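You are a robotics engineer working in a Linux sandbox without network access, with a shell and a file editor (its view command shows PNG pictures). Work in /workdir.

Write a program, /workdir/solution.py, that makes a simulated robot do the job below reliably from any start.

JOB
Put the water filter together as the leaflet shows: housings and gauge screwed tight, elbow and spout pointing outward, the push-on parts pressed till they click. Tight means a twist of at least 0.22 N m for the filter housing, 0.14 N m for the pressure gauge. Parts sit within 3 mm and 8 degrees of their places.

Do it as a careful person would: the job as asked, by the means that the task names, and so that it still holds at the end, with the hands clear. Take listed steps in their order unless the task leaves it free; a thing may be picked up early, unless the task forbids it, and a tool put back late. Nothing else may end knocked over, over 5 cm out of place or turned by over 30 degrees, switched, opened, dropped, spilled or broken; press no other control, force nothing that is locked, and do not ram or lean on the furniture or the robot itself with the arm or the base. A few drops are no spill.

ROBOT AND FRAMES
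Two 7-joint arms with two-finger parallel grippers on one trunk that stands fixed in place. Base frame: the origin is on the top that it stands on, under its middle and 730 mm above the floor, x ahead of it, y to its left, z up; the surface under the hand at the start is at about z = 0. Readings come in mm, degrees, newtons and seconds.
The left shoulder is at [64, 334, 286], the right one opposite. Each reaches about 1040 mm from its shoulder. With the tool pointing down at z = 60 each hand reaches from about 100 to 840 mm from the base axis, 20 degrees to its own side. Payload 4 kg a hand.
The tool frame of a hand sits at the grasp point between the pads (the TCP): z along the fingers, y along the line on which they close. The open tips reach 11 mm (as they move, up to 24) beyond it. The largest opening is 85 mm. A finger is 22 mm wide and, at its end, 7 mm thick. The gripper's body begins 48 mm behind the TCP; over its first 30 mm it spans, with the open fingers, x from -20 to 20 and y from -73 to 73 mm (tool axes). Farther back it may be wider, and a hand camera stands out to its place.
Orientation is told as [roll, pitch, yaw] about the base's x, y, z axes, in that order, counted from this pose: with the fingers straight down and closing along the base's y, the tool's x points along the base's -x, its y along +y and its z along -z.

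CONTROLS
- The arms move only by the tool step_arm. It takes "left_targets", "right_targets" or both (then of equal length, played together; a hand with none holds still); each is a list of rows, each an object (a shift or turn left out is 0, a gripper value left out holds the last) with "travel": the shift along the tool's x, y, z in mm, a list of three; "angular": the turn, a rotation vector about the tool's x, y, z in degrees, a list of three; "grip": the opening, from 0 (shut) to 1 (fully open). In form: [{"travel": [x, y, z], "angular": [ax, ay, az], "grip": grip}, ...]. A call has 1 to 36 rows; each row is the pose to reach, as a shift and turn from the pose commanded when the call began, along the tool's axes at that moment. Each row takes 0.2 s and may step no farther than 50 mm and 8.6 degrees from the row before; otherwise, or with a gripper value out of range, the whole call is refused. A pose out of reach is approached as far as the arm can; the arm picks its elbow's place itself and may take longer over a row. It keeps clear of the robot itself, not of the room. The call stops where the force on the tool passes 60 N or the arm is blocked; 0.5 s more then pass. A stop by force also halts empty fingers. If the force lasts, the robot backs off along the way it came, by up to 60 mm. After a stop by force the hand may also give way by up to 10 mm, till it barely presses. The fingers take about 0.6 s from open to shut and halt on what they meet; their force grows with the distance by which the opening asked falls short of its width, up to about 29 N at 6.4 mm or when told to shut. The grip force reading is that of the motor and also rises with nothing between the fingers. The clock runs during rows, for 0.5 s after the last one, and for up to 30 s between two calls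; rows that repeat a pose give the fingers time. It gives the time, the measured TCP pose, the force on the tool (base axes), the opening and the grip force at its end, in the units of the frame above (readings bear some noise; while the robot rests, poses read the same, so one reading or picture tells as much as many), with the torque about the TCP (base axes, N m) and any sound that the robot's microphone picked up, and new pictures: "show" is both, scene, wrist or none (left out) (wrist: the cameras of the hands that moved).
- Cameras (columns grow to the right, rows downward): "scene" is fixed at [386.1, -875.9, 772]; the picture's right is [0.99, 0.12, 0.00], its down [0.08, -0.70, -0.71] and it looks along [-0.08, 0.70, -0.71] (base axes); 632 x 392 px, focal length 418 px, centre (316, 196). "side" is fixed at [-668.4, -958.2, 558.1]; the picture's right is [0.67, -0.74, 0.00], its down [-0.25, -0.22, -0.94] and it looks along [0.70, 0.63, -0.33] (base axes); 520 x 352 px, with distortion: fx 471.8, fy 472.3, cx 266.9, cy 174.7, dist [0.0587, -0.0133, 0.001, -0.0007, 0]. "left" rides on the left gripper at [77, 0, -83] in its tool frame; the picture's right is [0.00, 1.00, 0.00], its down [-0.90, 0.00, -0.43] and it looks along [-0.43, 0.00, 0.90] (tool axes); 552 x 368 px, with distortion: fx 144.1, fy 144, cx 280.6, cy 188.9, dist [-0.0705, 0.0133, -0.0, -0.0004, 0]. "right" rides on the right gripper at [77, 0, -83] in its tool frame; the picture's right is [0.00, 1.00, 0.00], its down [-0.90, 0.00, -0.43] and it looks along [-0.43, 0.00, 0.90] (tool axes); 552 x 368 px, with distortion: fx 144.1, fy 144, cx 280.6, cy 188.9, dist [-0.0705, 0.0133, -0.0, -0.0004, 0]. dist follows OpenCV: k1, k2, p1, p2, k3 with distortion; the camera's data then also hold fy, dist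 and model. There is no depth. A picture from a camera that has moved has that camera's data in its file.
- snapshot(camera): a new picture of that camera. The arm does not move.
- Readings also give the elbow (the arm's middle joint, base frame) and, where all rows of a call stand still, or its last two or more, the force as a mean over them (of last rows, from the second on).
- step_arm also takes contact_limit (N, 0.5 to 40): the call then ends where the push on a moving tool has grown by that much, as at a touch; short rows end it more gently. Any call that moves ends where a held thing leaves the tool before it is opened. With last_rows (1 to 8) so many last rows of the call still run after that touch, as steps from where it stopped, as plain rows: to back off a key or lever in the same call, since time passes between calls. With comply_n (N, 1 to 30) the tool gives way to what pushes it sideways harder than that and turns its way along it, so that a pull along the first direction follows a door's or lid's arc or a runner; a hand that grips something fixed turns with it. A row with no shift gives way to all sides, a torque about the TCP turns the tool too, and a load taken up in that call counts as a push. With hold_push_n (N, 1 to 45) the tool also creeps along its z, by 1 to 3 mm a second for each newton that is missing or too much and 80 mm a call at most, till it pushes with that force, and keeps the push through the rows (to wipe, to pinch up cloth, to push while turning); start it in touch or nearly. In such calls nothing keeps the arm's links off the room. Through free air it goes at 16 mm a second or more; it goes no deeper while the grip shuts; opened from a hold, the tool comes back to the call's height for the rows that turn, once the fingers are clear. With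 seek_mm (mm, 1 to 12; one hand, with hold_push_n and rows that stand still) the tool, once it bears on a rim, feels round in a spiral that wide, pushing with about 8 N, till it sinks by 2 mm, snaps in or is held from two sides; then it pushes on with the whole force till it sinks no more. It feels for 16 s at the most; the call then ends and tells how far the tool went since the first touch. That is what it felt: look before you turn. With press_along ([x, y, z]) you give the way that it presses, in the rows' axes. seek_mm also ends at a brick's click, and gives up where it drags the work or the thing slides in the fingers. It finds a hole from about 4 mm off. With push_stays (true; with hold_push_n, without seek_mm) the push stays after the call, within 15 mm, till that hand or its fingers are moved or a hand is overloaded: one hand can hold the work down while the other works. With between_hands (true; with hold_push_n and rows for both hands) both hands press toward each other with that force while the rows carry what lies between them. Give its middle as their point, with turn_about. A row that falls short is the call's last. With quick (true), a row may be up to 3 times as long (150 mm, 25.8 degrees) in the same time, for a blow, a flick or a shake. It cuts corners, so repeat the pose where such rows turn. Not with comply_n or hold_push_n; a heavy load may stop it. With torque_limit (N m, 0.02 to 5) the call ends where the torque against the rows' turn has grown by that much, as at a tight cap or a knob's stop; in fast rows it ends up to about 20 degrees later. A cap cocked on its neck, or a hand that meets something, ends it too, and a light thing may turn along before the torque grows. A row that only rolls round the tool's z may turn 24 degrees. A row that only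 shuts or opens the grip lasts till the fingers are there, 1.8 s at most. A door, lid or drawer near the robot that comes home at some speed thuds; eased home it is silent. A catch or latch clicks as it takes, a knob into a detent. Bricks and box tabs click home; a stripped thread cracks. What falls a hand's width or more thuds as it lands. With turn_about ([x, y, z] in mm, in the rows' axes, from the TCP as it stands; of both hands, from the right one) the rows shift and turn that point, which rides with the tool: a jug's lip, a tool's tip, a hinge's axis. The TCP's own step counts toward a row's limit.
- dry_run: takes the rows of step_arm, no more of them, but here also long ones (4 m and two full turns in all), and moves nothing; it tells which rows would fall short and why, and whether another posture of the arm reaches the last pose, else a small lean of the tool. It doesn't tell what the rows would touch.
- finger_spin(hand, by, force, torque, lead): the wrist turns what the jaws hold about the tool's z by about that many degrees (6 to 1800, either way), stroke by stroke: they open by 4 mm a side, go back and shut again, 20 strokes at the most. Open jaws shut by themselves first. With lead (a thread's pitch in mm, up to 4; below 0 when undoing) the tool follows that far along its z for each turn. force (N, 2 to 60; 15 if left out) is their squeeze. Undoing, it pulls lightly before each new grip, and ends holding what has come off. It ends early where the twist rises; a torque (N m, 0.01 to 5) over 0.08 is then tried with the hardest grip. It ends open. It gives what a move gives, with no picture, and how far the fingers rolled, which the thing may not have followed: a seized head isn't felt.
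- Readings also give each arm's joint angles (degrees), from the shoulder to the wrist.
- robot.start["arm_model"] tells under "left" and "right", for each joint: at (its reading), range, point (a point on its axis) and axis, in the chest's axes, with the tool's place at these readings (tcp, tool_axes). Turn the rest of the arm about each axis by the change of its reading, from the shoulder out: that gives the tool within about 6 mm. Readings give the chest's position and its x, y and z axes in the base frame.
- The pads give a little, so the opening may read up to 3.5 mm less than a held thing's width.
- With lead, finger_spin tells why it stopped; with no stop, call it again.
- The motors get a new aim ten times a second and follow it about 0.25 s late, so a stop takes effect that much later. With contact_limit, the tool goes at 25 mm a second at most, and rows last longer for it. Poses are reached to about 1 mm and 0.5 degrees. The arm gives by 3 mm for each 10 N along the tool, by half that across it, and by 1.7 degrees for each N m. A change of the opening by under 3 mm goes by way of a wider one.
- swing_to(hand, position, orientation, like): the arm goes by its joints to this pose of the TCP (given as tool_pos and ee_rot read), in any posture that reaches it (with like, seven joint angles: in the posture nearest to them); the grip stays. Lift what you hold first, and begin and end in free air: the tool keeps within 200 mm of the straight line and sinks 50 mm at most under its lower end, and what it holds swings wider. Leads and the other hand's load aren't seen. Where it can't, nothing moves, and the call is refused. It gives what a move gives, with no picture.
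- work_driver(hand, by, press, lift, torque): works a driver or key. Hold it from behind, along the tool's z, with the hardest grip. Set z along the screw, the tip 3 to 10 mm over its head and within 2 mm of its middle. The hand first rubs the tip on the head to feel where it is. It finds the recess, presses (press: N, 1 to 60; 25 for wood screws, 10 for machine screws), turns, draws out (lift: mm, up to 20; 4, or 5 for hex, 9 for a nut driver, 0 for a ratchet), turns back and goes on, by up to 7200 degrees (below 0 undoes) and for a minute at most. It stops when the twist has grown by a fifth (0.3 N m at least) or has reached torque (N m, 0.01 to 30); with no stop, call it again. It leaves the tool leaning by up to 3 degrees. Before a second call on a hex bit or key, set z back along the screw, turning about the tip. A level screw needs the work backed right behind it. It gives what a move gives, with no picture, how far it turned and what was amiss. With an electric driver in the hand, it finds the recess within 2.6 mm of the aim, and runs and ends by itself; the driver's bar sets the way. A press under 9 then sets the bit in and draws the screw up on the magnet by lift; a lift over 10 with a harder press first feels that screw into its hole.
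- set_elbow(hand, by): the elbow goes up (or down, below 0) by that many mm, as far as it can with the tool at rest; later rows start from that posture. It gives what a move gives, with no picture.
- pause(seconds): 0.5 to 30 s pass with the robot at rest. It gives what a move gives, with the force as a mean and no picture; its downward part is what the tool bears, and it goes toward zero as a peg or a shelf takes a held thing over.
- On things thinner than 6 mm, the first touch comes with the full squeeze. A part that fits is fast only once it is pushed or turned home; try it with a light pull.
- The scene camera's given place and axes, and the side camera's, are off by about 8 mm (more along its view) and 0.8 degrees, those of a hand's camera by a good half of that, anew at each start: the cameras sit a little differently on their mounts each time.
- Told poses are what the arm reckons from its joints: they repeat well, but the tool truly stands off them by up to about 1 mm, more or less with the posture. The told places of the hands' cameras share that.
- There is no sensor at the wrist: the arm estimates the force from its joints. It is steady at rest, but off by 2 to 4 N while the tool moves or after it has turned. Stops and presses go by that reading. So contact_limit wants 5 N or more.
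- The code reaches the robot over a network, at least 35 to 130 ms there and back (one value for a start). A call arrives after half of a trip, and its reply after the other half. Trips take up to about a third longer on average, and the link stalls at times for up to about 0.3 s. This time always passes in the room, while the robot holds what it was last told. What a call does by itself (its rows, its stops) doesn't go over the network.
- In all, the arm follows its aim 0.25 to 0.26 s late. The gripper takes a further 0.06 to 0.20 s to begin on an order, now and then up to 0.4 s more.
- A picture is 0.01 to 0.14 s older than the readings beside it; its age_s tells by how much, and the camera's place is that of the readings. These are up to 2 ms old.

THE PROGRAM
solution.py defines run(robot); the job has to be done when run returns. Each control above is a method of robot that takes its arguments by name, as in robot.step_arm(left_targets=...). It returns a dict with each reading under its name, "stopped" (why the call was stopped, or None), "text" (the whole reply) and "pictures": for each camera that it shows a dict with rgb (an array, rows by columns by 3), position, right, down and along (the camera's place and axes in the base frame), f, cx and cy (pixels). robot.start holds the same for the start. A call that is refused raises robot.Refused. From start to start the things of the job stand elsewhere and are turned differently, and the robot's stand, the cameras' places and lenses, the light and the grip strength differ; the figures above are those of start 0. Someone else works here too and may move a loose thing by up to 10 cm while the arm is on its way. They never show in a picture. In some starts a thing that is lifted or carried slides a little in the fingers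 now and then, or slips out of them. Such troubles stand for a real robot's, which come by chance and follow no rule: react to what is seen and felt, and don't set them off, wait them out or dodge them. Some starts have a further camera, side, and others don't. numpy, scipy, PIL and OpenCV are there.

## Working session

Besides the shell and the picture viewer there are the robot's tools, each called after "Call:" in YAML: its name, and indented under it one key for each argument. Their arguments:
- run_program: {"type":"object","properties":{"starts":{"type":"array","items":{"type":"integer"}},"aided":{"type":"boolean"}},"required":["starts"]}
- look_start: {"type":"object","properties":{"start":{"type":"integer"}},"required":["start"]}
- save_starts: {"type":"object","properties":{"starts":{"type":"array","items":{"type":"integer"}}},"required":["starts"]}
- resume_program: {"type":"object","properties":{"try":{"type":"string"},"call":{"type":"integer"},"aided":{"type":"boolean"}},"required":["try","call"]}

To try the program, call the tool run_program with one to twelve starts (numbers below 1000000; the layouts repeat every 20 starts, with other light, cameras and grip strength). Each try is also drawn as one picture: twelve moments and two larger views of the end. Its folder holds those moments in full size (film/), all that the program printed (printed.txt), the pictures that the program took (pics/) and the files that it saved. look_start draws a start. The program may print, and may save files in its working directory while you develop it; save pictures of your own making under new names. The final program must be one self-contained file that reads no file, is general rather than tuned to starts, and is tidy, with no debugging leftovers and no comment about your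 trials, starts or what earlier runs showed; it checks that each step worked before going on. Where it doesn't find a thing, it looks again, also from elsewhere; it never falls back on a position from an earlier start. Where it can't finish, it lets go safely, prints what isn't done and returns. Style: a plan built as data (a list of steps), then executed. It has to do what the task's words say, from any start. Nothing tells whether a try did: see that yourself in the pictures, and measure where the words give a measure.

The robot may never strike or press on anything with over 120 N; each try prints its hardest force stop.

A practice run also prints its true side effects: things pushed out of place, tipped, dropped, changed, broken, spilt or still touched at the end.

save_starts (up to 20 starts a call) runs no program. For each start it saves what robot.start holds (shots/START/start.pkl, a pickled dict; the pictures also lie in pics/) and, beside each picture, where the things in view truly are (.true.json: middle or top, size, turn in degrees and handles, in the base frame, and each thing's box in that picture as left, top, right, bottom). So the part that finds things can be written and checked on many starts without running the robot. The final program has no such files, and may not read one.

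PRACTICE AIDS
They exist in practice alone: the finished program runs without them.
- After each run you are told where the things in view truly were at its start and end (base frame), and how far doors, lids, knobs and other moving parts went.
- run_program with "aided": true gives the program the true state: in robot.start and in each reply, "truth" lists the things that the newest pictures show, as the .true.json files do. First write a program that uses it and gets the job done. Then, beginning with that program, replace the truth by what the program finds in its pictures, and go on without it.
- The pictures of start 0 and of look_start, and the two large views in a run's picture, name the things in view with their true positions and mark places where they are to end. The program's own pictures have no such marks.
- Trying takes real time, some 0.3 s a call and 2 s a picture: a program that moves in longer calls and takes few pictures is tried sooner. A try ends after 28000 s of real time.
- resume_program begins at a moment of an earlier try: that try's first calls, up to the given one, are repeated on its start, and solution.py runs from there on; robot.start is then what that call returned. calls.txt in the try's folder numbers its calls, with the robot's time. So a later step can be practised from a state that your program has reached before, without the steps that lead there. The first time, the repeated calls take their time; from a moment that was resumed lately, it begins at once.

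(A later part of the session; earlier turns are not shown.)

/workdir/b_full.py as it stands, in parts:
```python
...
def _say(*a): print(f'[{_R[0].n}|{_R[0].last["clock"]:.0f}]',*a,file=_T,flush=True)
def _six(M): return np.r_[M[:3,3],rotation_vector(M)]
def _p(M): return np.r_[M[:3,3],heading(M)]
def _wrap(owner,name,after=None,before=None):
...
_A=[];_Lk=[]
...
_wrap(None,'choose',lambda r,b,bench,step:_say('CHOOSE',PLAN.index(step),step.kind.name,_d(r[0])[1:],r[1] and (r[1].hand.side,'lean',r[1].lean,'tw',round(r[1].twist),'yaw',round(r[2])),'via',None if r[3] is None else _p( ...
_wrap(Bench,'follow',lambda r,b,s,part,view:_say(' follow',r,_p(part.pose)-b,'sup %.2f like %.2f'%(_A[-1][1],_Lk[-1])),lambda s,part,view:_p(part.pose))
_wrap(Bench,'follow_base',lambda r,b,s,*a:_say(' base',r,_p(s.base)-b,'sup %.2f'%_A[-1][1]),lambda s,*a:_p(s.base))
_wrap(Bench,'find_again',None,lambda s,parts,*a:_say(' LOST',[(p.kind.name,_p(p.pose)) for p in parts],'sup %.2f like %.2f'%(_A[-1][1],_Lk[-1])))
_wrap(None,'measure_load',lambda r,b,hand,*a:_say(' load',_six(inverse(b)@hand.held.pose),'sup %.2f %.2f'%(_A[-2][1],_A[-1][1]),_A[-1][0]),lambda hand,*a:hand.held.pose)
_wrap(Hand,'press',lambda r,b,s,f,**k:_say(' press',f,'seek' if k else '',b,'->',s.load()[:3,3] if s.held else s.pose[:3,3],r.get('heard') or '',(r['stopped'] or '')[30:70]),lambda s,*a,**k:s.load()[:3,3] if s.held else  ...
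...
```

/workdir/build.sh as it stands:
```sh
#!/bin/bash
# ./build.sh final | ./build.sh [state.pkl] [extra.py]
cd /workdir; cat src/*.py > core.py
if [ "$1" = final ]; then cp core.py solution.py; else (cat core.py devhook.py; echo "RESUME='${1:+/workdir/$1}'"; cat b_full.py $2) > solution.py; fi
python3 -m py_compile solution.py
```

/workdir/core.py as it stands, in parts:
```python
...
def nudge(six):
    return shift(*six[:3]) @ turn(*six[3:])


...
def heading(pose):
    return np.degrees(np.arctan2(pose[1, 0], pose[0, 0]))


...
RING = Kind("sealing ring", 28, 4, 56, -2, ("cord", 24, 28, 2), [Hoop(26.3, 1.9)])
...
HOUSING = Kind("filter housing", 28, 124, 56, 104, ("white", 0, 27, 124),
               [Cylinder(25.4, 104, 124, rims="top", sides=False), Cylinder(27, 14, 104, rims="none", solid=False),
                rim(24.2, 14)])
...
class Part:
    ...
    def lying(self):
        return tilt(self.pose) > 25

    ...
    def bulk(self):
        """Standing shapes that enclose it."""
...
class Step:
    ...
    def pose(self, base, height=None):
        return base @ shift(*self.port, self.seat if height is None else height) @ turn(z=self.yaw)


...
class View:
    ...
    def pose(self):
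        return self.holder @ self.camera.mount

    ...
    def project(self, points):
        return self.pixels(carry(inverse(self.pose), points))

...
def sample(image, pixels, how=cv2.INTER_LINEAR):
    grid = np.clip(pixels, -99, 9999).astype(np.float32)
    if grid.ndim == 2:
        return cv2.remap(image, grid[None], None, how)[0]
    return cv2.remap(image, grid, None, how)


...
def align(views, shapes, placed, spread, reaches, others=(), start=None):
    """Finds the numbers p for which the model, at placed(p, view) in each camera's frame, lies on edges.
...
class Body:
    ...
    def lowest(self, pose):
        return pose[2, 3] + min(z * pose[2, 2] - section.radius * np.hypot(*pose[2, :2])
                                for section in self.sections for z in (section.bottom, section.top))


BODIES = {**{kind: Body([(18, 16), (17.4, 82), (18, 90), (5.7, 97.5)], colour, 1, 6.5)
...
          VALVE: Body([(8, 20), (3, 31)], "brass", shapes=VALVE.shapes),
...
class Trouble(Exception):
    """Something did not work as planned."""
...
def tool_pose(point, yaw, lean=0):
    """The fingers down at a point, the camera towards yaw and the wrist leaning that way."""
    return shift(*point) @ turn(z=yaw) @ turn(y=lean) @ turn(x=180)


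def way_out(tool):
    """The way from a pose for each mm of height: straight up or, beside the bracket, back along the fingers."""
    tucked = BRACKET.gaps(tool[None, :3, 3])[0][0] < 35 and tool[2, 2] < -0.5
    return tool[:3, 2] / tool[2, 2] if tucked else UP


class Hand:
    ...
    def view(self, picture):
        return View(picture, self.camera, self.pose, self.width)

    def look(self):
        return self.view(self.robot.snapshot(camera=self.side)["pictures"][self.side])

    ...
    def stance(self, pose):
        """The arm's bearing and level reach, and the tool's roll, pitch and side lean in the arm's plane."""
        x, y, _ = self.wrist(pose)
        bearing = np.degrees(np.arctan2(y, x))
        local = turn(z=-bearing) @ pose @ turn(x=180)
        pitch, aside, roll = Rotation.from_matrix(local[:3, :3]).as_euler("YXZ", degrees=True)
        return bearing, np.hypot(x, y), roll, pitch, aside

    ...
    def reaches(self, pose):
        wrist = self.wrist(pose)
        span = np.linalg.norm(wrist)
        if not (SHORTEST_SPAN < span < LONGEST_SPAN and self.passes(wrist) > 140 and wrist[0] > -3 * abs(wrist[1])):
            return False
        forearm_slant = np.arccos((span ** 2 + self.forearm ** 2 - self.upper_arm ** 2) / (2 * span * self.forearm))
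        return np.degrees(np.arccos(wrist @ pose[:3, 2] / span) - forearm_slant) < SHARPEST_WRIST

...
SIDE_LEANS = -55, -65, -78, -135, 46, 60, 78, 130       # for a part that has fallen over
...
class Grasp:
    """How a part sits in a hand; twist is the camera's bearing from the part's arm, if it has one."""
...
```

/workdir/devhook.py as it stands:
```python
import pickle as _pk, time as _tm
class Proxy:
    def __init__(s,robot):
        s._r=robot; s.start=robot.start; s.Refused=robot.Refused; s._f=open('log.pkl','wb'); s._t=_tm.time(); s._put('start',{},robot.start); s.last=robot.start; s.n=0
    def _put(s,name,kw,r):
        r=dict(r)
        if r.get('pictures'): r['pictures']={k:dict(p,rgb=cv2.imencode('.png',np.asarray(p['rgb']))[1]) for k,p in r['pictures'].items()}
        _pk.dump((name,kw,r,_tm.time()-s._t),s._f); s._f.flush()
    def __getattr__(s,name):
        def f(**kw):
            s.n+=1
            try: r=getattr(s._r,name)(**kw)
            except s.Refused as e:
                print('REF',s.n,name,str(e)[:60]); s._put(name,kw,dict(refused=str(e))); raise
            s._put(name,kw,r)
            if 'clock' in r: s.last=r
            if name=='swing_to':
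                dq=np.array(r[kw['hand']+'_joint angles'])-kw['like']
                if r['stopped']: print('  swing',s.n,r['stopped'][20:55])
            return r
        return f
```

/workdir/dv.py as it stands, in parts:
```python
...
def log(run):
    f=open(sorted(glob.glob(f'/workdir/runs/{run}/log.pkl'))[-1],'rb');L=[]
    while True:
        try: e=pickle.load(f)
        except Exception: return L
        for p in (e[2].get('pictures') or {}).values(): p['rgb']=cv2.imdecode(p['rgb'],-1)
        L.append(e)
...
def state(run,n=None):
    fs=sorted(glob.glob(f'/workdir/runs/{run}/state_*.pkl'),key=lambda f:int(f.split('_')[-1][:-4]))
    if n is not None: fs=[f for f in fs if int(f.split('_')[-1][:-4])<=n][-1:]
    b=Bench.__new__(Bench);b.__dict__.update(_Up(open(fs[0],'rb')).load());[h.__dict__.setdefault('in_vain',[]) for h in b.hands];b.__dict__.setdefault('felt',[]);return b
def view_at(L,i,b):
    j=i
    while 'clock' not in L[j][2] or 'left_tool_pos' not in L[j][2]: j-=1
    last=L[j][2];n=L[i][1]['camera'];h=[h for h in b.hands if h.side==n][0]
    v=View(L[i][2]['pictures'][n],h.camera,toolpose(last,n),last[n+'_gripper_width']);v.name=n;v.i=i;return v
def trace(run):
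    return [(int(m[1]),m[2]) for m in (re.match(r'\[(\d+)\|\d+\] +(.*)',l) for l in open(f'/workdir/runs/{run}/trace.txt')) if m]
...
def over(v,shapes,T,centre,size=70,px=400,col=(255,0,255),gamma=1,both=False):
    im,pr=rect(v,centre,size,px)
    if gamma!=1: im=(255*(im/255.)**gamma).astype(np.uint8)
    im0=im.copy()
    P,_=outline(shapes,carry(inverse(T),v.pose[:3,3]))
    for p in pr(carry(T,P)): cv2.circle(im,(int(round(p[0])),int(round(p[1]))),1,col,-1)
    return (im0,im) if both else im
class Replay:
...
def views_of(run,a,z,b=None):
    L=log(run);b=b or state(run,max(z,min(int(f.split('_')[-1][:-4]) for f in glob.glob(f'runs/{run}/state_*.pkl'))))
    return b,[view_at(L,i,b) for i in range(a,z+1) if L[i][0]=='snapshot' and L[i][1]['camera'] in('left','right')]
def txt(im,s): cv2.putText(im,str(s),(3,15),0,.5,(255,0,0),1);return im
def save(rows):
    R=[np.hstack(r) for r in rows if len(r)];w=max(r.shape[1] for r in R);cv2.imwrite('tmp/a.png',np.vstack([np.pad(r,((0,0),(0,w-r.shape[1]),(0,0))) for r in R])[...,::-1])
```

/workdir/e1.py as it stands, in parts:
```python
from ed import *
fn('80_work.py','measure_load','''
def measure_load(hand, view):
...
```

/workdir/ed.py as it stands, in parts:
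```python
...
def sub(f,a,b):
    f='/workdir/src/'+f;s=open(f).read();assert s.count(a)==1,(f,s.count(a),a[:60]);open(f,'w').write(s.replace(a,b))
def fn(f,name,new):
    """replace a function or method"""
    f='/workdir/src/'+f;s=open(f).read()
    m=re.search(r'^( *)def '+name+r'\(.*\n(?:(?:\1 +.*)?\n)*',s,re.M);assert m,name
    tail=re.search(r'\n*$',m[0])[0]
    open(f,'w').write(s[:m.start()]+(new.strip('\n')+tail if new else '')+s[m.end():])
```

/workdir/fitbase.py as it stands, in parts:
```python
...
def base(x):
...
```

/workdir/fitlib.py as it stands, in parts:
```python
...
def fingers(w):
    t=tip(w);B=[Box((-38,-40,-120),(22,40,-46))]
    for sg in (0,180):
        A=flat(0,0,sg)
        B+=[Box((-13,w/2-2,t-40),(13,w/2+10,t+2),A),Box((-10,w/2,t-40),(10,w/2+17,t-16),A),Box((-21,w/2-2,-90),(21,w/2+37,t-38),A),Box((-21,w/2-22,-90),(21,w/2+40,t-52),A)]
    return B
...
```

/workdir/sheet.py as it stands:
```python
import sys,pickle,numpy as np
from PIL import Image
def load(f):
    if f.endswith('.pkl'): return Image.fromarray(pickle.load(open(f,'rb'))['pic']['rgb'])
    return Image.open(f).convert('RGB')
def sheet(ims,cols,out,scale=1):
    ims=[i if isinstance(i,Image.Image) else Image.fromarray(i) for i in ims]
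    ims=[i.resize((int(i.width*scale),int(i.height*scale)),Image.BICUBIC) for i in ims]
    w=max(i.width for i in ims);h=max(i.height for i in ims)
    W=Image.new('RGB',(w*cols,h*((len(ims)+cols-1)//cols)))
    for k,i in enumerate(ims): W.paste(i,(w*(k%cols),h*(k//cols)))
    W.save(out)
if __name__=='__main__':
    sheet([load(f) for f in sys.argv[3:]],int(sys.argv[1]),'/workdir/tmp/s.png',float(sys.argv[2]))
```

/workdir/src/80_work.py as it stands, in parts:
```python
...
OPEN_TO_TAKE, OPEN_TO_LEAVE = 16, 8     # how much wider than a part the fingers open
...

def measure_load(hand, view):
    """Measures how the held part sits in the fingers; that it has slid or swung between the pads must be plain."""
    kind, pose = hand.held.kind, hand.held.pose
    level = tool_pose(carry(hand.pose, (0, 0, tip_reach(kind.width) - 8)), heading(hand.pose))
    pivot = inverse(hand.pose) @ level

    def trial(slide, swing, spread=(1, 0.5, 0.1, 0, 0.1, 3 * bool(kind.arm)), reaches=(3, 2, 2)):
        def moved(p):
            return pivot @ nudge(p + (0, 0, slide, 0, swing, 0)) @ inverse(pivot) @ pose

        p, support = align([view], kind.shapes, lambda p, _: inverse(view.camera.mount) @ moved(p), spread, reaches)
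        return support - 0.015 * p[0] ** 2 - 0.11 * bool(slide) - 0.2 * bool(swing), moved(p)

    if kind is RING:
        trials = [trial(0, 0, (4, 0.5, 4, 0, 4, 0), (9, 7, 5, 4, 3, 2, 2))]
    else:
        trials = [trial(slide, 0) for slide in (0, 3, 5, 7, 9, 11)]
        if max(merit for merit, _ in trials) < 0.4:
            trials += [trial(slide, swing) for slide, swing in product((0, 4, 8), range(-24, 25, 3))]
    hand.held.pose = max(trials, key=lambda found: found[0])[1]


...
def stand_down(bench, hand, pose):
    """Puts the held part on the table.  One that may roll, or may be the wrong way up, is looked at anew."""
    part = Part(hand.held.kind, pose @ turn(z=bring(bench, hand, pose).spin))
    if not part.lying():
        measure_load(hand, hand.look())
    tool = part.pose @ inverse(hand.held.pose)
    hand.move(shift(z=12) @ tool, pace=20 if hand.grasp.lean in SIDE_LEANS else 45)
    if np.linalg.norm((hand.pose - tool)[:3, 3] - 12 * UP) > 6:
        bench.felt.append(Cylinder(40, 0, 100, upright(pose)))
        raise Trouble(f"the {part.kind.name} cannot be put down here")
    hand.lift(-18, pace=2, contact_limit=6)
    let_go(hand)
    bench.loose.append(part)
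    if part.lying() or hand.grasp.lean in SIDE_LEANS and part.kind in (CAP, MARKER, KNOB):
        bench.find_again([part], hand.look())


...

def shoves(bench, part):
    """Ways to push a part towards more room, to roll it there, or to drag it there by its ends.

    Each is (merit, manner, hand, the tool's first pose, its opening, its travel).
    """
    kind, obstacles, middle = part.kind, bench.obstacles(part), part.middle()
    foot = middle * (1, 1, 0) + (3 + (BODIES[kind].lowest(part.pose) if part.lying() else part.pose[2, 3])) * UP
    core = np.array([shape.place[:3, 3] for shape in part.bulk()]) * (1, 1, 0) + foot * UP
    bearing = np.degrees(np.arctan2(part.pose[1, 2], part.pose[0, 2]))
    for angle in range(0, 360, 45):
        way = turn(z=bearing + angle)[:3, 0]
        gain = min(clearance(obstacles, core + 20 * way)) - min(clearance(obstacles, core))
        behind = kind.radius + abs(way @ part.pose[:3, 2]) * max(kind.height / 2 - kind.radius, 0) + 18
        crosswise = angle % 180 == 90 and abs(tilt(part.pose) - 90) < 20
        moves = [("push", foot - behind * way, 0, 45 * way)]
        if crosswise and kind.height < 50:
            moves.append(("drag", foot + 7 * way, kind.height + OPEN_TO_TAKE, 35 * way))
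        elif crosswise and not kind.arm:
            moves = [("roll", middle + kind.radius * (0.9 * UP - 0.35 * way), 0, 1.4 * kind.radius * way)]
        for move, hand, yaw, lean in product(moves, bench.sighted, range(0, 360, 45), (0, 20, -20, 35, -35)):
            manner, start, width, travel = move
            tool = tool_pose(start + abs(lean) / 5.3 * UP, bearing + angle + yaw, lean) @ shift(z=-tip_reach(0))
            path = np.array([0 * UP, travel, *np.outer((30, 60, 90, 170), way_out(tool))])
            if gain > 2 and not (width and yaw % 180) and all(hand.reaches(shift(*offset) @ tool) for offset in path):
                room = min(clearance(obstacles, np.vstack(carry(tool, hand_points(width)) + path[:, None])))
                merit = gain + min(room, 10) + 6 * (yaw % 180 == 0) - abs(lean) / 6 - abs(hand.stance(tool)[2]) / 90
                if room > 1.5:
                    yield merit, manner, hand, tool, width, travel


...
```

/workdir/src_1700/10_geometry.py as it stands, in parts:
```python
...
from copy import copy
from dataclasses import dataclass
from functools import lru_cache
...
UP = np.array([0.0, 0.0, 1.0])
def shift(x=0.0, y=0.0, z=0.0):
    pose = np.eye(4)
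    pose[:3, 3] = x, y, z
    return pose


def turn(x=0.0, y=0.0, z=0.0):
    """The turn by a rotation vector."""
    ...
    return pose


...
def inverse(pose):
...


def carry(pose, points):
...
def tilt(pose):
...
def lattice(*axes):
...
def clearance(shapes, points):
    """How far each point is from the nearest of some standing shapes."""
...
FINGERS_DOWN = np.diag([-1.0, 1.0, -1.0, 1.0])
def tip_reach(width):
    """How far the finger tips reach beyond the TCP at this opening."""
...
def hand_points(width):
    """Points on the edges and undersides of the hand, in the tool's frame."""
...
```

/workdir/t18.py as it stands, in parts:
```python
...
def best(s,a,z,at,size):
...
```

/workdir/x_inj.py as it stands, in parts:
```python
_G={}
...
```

View /workdir/tmp/a.png

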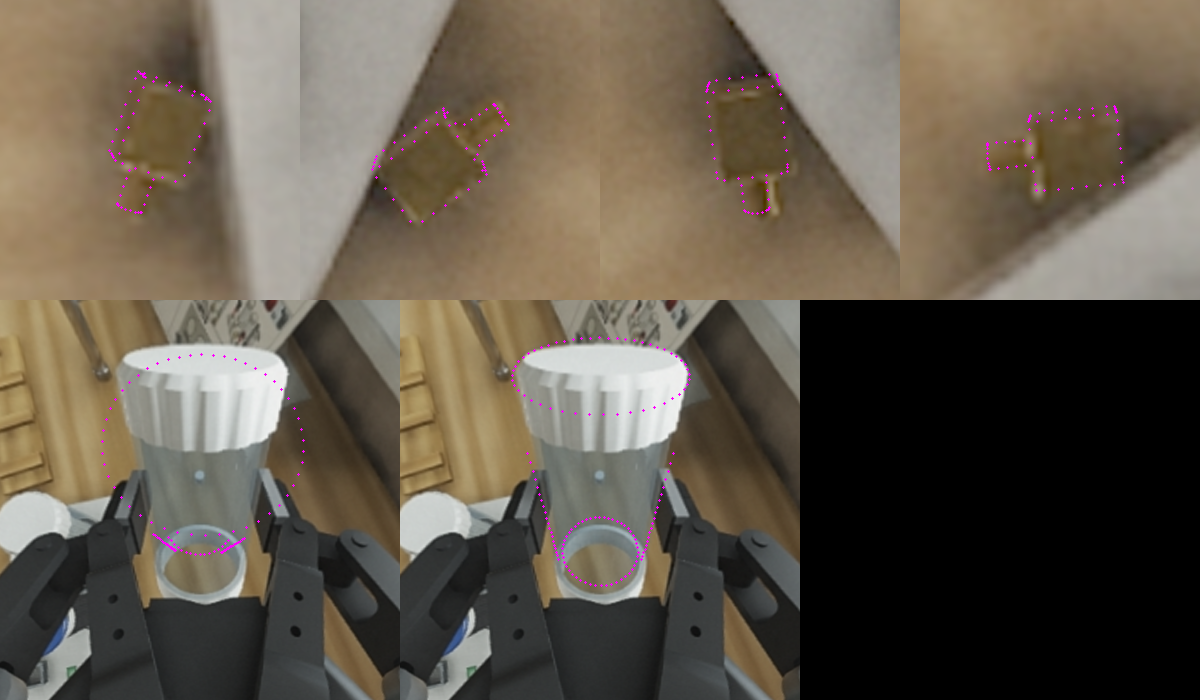

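```bash
cd /workdir && grep -n "measure_load\|'follow'" devhook.py | cut -c1-200; wc devhook.py; cat > e2.py <<'E'
from ed import *
fn('80_work.py','shoves','''
def shoves(bench, part):
    """Ways to push a part towards more room, to roll it there, or to pinch it off centre and drag it there.

    Each is (merit, manner, hand, the tool's first pose, its opening, its travel).
    """
    kind, obstacles, middle, axis = part.kind, bench.obstacles(part), part.middle(), part.pose[:3, 2]
    foot = middle * (1, 1, 0) + (3 + (BODIES[kind].lowest(part.pose) if part.lying() else part.pose[2, 3])) * UP
    core = np.array([shape.place[:3, 3] for shape in part.bulk()]) * (1, 1, 0) + foot * UP
    for angle in range(0, 360, 15):
        bearing = angle + np.degrees(np.arctan2(axis[1], axis[0]))
        way = turn(z=bearing)[:3, 0]
        gain = min(clearance(obstacles, core + 20 * way)) - min(clearance(obstacles, core))
        behind = kind.radius + abs(way @ axis) * max(kind.height / 2 - kind.radius, 0) + 18
        moves = [("push", foot - behind * way, 0, 45 * way)]
        if kind.height < 50:
            moves += [("drag", foot + off * way, max(kind.height, kind.width) + OPEN_TO_TAKE, 35 * way) for off in (3, 7)]
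        elif angle % 180 == 90 and abs(tilt(part.pose) - 90) < 20 and not kind.arm:
            moves = [("roll", middle + kind.radius * (0.9 * UP - 0.35 * way), 0, 1.4 * kind.radius * way)]
        for move, hand, yaw, lean in product(moves * int(gain > 2), bench.sighted, range(0, 360, 45), (0, 20, -20, 35, -35)):
            manner, start, width, travel = move
            tool = tool_pose(start + abs(lean) / 5.3 * UP, bearing + yaw, lean) @ shift(z=-tip_reach(0))
            path = np.array([0 * UP, travel, *np.outer((30, 60, 90, 170), way_out(tool))])
            if not (width and yaw % 180) and all(hand.reaches(shift(*offset) @ tool) for offset in path):
                room = min(clearance(obstacles, np.vstack(carry(tool, hand_points(width)) + path[:, None])))
                merit = gain + min(room, 4 if width else 10) + 6 * (yaw % 180 == 0) + 5 * (manner == "roll")
                if room > 1.5:
                    yield merit - abs(lean) / 6 - abs(hand.stance(tool)[2]) / 90, manner, hand, tool, width, travel
''')
sub('80_work.py','range(-24, 25, 3)','range(-42, 43, 3)')
sub('80_work.py','''        measure_load(hand, hand.look())
    tool = part.pose @ inverse(hand.held.pose)
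''','''        measure_load(hand, hand.look())
    lean = np.copysign(tilt(hand.held.pose @ FINGERS_DOWN), hand.grasp.lean)
    nearest = min(SIDE_LEANS, key=lambda side: abs(side - lean))
    if hand.grasp.lean in SIDE_LEANS and abs(lean - hand.grasp.lean) > abs(lean - nearest) + 5:
        hand.grasp = replace(hand.grasp, lean=nearest)
        raise Trouble(f"the {part.kind.name} has swung in the fingers")
    tool = part.pose @ inverse(hand.held.pose)
''')
sub('10_geometry.py','import dataclass','import dataclass, replace')
E
python3 e2.py; ./build.sh ""; python3 t38.py | tail -3
```

```text
  21   63 1016 devhook.py
(None, None, None) 0.5201914310455322
[(np.float64(22.9), 'drag', 'right', array([ 252.25, -252.83,   28.55]), np.float64(35.0), array([ 12.68, -32.62,   0.  ])), (np.float64(21.8), 'drag', 'right', array([ 252.25, -252.83,   28.55]), np.float64(35.0), array([ 12.68, -32.62,   0.  ])), (np.float64(21.3), 'drag', 'right', array([ 250.81, -249.1 ,   28.55]), np.float64(35.0), array([ 12.68, -32.62,   0.  ]))]
[29.01  0.14  4.92] [  0.19 -27.    -0.14] 0.5444788932800293
```

```bash
cd /workdir && python3 - <<'E'
s=open('/workdir/b_full.py').read()
a=s.index("_wrap(None,'measure_load'");z=s.index("\n",a)
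s=s[:a]+"_wrap(None,'measure_load',lambda r,b,hand,*a:_say(' load',_six(inverse(b[0])@hand.held.pose),'sup %.2f %.2f'%(_A[b[1]][1],max(x[1] for x in _A[b[1]:]))),lambda hand,*a:(hand.held.pose,len(_A)))"+s[z:]
s=s.replace("lambda r,b,s,part,view:_say(' follow'","lambda r,b,s,part,view,*a:_say(' follow'").replace("lambda s,part,view:_p(part.pose))","lambda s,part,view,*a:_p(part.pose))")
open('/workdir/b_full.py','w').write(s)
E
sed -n 1,75p src/47_fallen.py; cat > t39.py <<'E'
from dv import *
row=[]
for run,n,side,lean in(('035_start89',412,1,-55),('035_start89',455,0,-55)):
  b,V=views_of(run,n,n);hand=b.hands[side];hand.pose=V[0].holder;view=V[0];kind=HOUSING
  pose=inverse(Grasp(hand,lean,0).tool(Part(HOUSING,np.eye(4)),0))
  level = tool_pose(carry(hand.pose, (0, 0, tip_reach(kind.width) - 14)), heading(hand.pose));pivot = inverse(hand.pose) @ level
  for sh in (kind.shapes,BODIES[kind].shapes):
    def trial(slide, swing, spread=(3, 0.5, 3, 0, 2, 0), reaches=(5,3, 2, 2)):
        moved=lambda p: pivot @ nudge(p + (0, 0, slide, 0, swing, 0)) @ inverse(pivot) @ pose
        p, support = align([view], sh, lambda p, _: inverse(view.camera.mount) @ moved(p), spread, reaches)
        return support,moved(p),p
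    R=[trial(0,s) for s in range(-48,49,6)];print([int(r[0]*100) for r in R]);best=max(R,key=lambda r:r[0]);print(best[2])
    row.append(over(view,sh,hand.pose@best[1],carry(hand.pose@pose,62*UP),200,300))
save([row])
E
python3 t39.py
```

```text
# ---------------------------------------------------------------- finding parts that have fallen over

class Body:
    """A part as it shows from any side.

    sections are its radii and heights from the underside up; the one at index shown has the colour.
    rests are the ways in which it can lie, each as a tilt and the bearing of its arm from straight down.
    """

    def __init__(self, sections, colour, shown=0, bore=0, rests=((90, 0),), arm=(), shapes=None):
        tops = [top for _, top in sections]
        self.sections = [Cylinder(radius, bottom, top) for (radius, top), bottom in zip(sections, [0, *tops])]
        self.shapes = shapes or [*self.sections, *arm] + [rim(bore, 0)] * (bore > 0)
        self.colour, self.shown, self.bore, self.rests = colour, self.sections[shown], bore, rests
        self.centre = (self.shown.bottom + self.shown.top) / 2 * UP

    def at_rest(self, angle):
        """Its pose on the table at a tilt, with the centre of its coloured section above the origin."""
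        pose = turn(y=angle) @ shift(*-self.centre)
        return shift(z=-self.lowest(pose)) @ pose

    def lowest(self, pose):
        return pose[2, 3] + min(z * pose[2, 2] - section.radius * np.hypot(*pose[2, :2])
                                for section in self.sections for z in (section.bottom, section.top))


BODIES = {**{kind: Body([(18, 16), (17.4, 82), (18, 90), (5.7, 97.5)], colour, 1, 6.5)
             for kind, colour in ((WHITE, "other"), (BLACK, "black"), (GREEN, "green"))},
          HOUSING: Body([(28, 16), (26, 104), (27.7, 124)], "other", 1, 24.2),
          SPOUT: Body([(12.6, 21), (10.3, 139.4)], "other", 1, 7, ((91, 84), (91, -84)), SPOUT.shapes[2:]),
          ELBOW: Body([(15.4, 39.5)], "other", 0, 11, ((90, 74), (90, -74), (90, 180), (135, 0)), ELBOW.shapes[2:]),
          VALVE: Body([(8, 20), (3, 31)], "brass", shapes=VALVE.shapes),
          SCREEN: Body([(6.9, 24)], "other"),
          GAUGE: Body([(11.3, 12), (17.7, 28)], "other", 1, 0, ((40, 0), (90, 0), (180, 0))),
          CAP: Body([(11.5, 12), (21.3, 15)], "blue", 1, 6.5, ((50, 0),)),
          MARKER: Body([(16.7, 14)], "yellow", 0, 6.3),
          KNOB: Body([(13.8, 18)], "red", 0, 3.5)}


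def colour_plan(views, colour, grid, height, known):
    """How well the views agree that something new with a colour is at that height above the points of a grid."""
    total, weights = 0, 0.1
    for view in views:
        eye, points = view.pose[:3, 3], grid + height * UP
        pixels, ray = view.project(points), eye - points
        weight = view.shows(pixels) * np.clip(250 * ray[..., 2] / (ray ** 2).sum(2), 0, 1) ** 3
        seen = weight > 0.02
        ends = points - ray * height / ray[..., 2:] * (colour == "other")
        seen[seen] = ~hidden(known, eye, ends[seen])
        total, weights = total + seen * weight * sample(colour_map(view, colour), pixels), weights + seen * weight
    return total / weights


def patches(plan, length, width, cell):
    """For each cell of a plan: how well an oblong patch around it stands out, and at which heading."""
    span = np.arange(-34, 35) * cell
    scores, yaws = [], np.arange(0, 180, 6 if length > 50 else 15)
    for yaw in yaws:
        x, y, _ = np.moveaxis(carry(turn(z=-yaw), lattice(span, span, [0])[:, :, 0]), 2, 0)
        outside = np.maximum(abs(x) - length / 2, abs(y) - width / 2)
        masks = (outside < 0) & (abs(y) < 0.3 * width), *((abs(outside - 8) < 3) & side for side in (y < 0, y > 0))
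        stripe, *sides = (cv2.filter2D(plan, -1, mask / mask.sum()) for mask in masks)
        scores.append(stripe - 0.8 * np.maximum(*sides) - 0.5 * np.minimum(*sides))
    return np.max(scores, 0), yaws[np.argmax(scores, 0)]


@per_view
def silhouettes(view, colour):
    """The same view with no edges but those of a colour."""
    plain = copy(view)
    plain.image = np.dstack([40 * colour_map(view, colour)] * 3)
    return plain


def fit_lying(views, kind, pose, others, reaches=(4, 3, 2, 2), loose=0):
[68, 32, 79, 60, 48, 27, 15, 15, 13, 12, 15, 14, 9, 82, 7, 15, 13]
[-2.01 -0.44  1.1   0.   -2.12  0.  ]
[33, 63, 63, 43, 31, 27, 17, 11, 11, 10, 12, 13, 14, 17, 11, 12, 16]
[ 0.38  0.52 -2.74  0.    6.22  0.  ]
[39, 35, 33, 24, 15, 30, 40, 59, 66, 68, 18, 7, 2, 0, 0, 1, 3]
[ 0.59  0.16 -3.24  0.   -1.61  0.  ]
[20, 22, 21, 13, 12, 10, 12, 55, 76, 74, 17, 13, 12, 4, 0, 0, 2]
[-0.14  0.41  0.85  0.    0.26  0.  ]
```

View /workdir/tmp/a.png

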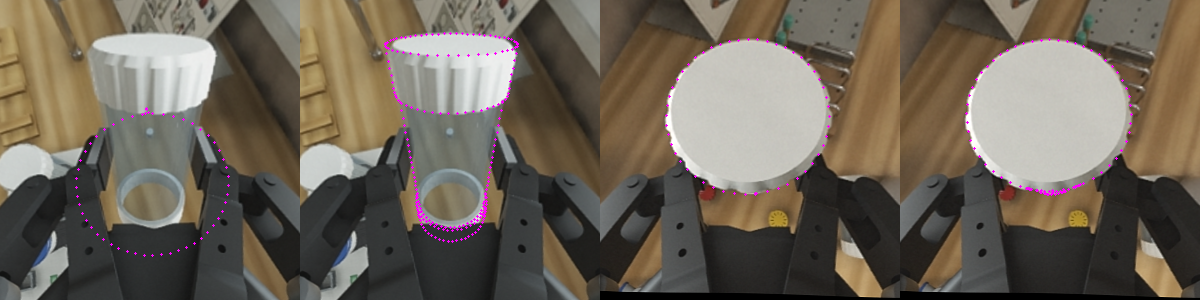

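```bash
cd /workdir && cat > e3.py <<'E'
from ed import *
fn('80_work.py','measure_load','''
def measure_load(hand, view):
    """Measures how the held part sits in the fingers.  A ring swings between the pads, and other parts may slide."""
    kind, pose = hand.held.kind, hand.held.pose
    level = tool_pose(carry(hand.pose, (0, 0, tip_reach(kind.width) - 8)), heading(hand.pose))
    pivot = inverse(hand.pose) @ level

    def trial(slide, spread=(1, 0.5, 0.1, 0, 0.1, 3 * bool(kind.arm)), reaches=(3, 2, 2)):
        def moved(p):
            return pivot @ nudge(p) @ shift(z=slide) @ inverse(pivot) @ pose

        p, support = align([view], kind.shapes, lambda p, _: inverse(view.camera.mount) @ moved(p), spread, reaches)
        return support - 0.015 * p[0] ** 2 - 0.11 * bool(slide), moved(p)

    if kind is RING:
        _, hand.held.pose = trial(0, (4, 0.5, 4, 0, 4, 0), (9, 7, 5, 4, 3, 2, 2))
    else:
        _, hand.held.pose = max(map(trial, (0, 3, 5, 7, 9, 11)), key=lambda found: found[0])
''')
sub('80_work.py','''    lean = np.copysign(tilt(hand.held.pose @ FINGERS_DOWN), hand.grasp.lean)
    nearest = min(SIDE_LEANS, key=lambda side: abs(side - lean))
    if hand.grasp.lean in SIDE_LEANS and abs(lean - hand.grasp.lean) > abs(lean - nearest) + 5:
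        hand.grasp = replace(hand.grasp, lean=nearest)
        raise Trouble(f"the {part.kind.name} has swung in the fingers")
''','')
sub('10_geometry.py','import dataclass, replace','import dataclass')
E
python3 e3.py; ./build.sh ""; cat > ver.py <<'E'
# end-state check of runs: sounds, screw results, warnings, last close view
from dv import *
import os
ims=[]
for d in sorted(sum([glob.glob(f'runs/{a}*') for a in sys.argv[1:]],[]),key=lambda d:(d[:8],int(d.split('start')[1]))):
    run=os.path.basename(d);T=trace(run);L=log(run)
    warn=[(i,m) for i,e in enumerate(L) for m in re.findall(r'leant on[^.;\n]{0,30}|crack|pop',str(e[2].get('text'))) if i]
    tight=''.join(s.split()[1][0] for n,s in T if s.startswith('tight'))
    snaps=sum('snap' in str(e[2].get('heard')) for e in L)
    print(run,'tight',tight,'snaps',snaps,warn[:5])
    if 'Stopped' in open(d+'/printed.txt').read(): continue
    n=[n for n,s in T if s.startswith('seated')][-1];b=state(run,9999);v=view_at(L,n,b)
    g=lattice(np.arange(110,-130,-.8),np.arange(-190,210,.8),[45])[:,:,0][...,[1,0,2]]
    ims.append(txt(sample(v.rgb,v.project(carry(b.base,g)),cv2.INTER_CUBIC),run))
save([ims[i:i+3] for i in range(0,len(ims),3)])
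E
python3 ver.py 035
```

```text
035_start81 tight TTTT snaps 8 [(761, 'pop'), (775, 'pop'), (804, 'pop')]
035_start83 tight TTTT snaps 5 []
035_start84 tight TT snaps 0 []
035_start86 tight TTTT snaps 6 [(836, 'pop')]
035_start87 tight TTT snaps 0 []
035_start89 tight TTTT snaps 6 [(793, 'pop')]
035_start92 tight TTTT snaps 5 []
035_start94 tight TTTT snaps 7 [(799, 'pop'), (816, 'pop')]
035_start95 tight TTTT snaps 6 [(1379, 'pop')]
035_start97 tight TTTT snaps 8 [(866, 'pop'), (882, 'pop'), (901, 'pop')]
035_start98 tight TTTT snaps 5 []
035_start99 tight  snaps 0 []
```

View /workdir/tmp/a.png

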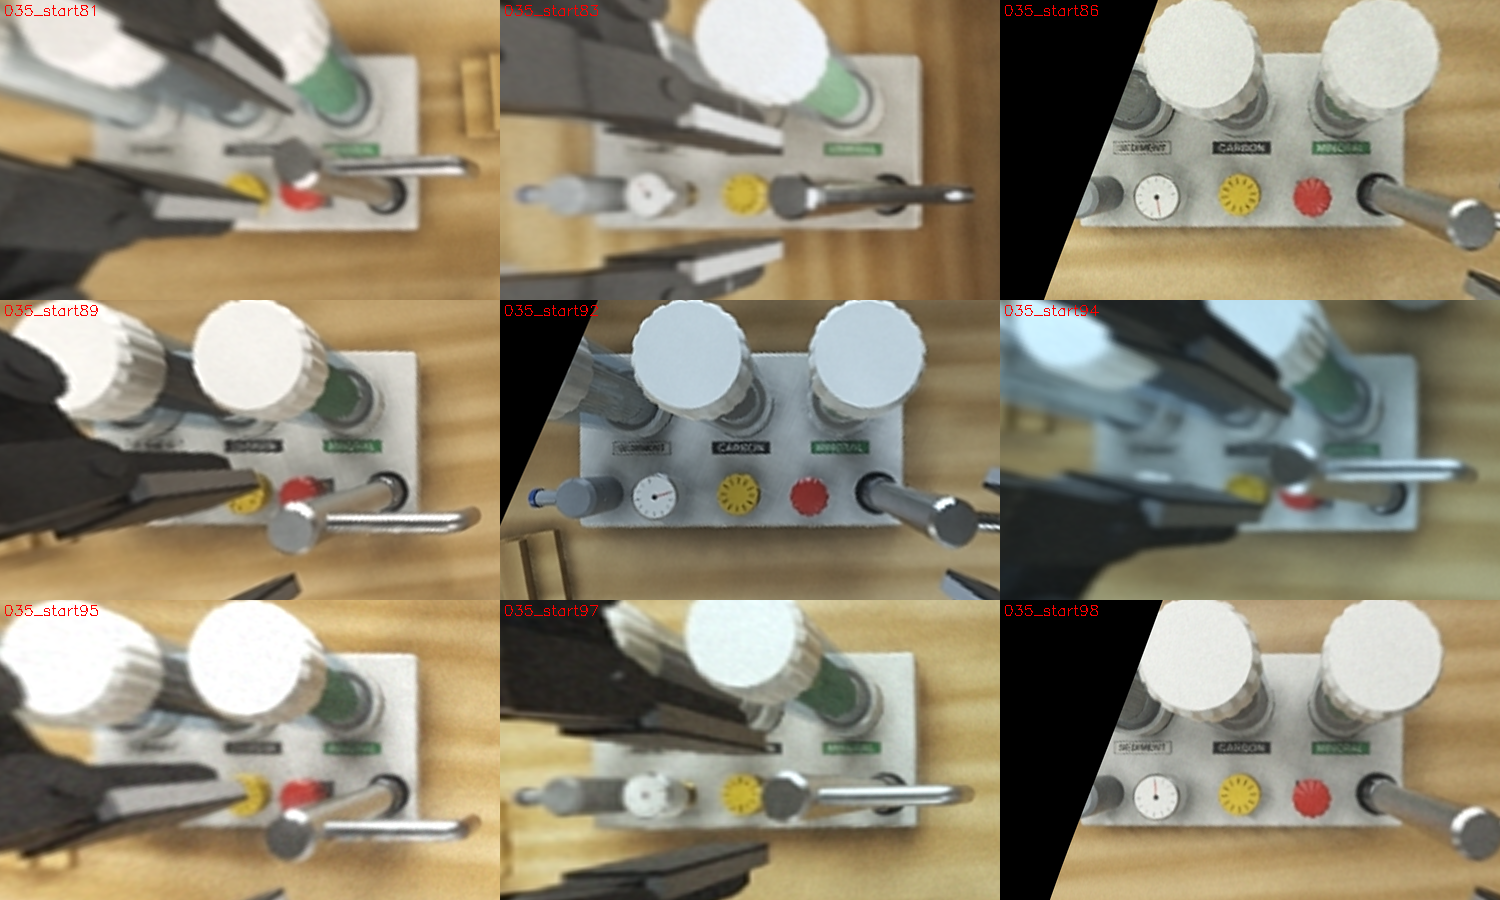

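```bash
cd /workdir && cat x_inj.py && ./build.sh "" && cat > t40.py <<'E'
# smoke test: replay a logged run through the dev build
from dv import *
import os,importlib.util
L=log(sys.argv[1]);os.makedirs('tmp/rp',exist_ok=True);os.chdir('tmp/rp')
spec=importlib.util.spec_from_file_location('solution','/workdir/solution.py');m=importlib.util.module_from_spec(spec);sys.modules['solution']=m;spec.loader.exec_module(m)
r=Replay(L,int(sys.argv[2]));m.run(r);print(r.n)
E
python3 t40.py 035_start81 200 | tail -4; tail -5 tmp/rp/trace.txt
```

```text
_G={}
_fetch=fetch
def fetch(bench,step):
    hand=_fetch(bench,step);rng=_G['rng']
    if PLAN.index(step) in _G['drops']:
        _G['drops'].remove(PLAN.index(step))
        way=unit((bench.base-hand.pose)[:3,3]*(1,1,0))
        if rng.random()<0.35:
            hand.lift(-rng.uniform(40,110));way=way*3+40*UP
        else: way=way*rng.uniform(10,45)
        _say('DROP',step.kind.name,hand.pose[:3,3],way)
        held,hand.held=hand.held,None
        goal=shift(*way)@hand.pose@turn(y=rng.uniform(-6,6))
        hand.move(goal,pace=12,width=hand.width+5);hand.grip(0);hand.held=held;hand.check_load()
    return hand
_missing=Bench.missing
Bench.missing=lambda s:_missing(s)-_G.get('gone',Counter())
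_note=Hand.note
def _n2(s,r):
    r=_note(s,r)
    if _R[0].n>_G.get('limit',1e9): _G['limit']=1e9;raise DeadEnd('too many calls')
    return r
Hand.note=_n2
def _run(robot):
    bench=Bench(robot);bench.set_up()
    _G['rng']=rng=np.random.default_rng(int(abs(bench.base[1,3])*100));_G['gone']=Counter()
    _G['drops']=[int(rng.integers(3,6)),int(rng.integers(9,12)),int(rng.choice([6,7,8,15,18,19,19,19])),int(rng.choice([0,2,12,13,14,16,17,18]))]
    persist(place_base,bench);bad=[];t0=0
    for step in PLAN:
        if step.port in bad and step.kind in (CAP,KNOB): continue
        _G['limit']=robot.n+(330 if step.thread else 230);t0=robot.last['clock'];dropped=PLAN.index(step) in _G['drops']
        if robot.last['clock']>2900: _G['drops']=[];dropped=False
        try:
            persist(carry_out,bench,step)
            if dropped: print('recovered',step.kind.name,round(robot.last['clock']-t0))
        except Exception as e:
            _G['limit']=1e9
            print('FAILED',PLAN.index(step),'dropped'*dropped,e if isinstance(e,(Trouble,robot.Refused)) else _tb.format_exc()[-300:]);bad.append(step.port)
            try: back_off(bench)
            except Exception:
                for h in bench.hands: h.held=None;h.grip(85)
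            _G['gone']=_missing(bench)
    _G['limit']=1e9
    back_off(bench)
    for h in bench.hands: h.park()
dv.Replay.End

real 75
201
[193|328] STEP 6 centering cap real 68
[193|328] CHOOSE 6 centering cap (506, 168, 8, 0) ('left', 'lean', 0, 'tw', 0, 'yaw', -60) via None
[195|337]  follow True [0.2 1.3 0.  0. ] sup 0.94 like 1.00
[197|339]  follow True [-0.4 -0.2  0.   0. ] sup 0.96 like 1.00
[200|341]  follow True [ 0.  -0.3  0.   0. ] sup 0.91 like 1.00
```

```bash
cd /workdir && python3 - <<'E'
s=open('x_inj.py').read()
a=s.index("    _G['drops']=[int");z=s.index("\n",a)
s=s[:a]+"""    _G['drops']=[int(rng.choice([3,4,5,9,10,11])),int(rng.choice([6,7,8,15,15,18,19,19])),int(rng.choice([0,2,12,13,14,16,17,18]))]
    if min(np.linalg.norm(bench.base[:2,3]-p) for p in ((188,-82),(255,180)))<12: _G['drops']=[]"""+s[z:]
s=s.replace("robot.last['clock']>2900","_tm.time()-robot._t>3600")
open('x_inj.py','w').write(s)
E
./build.sh "" x_inj.py && echo ok
```

```text
ok
```

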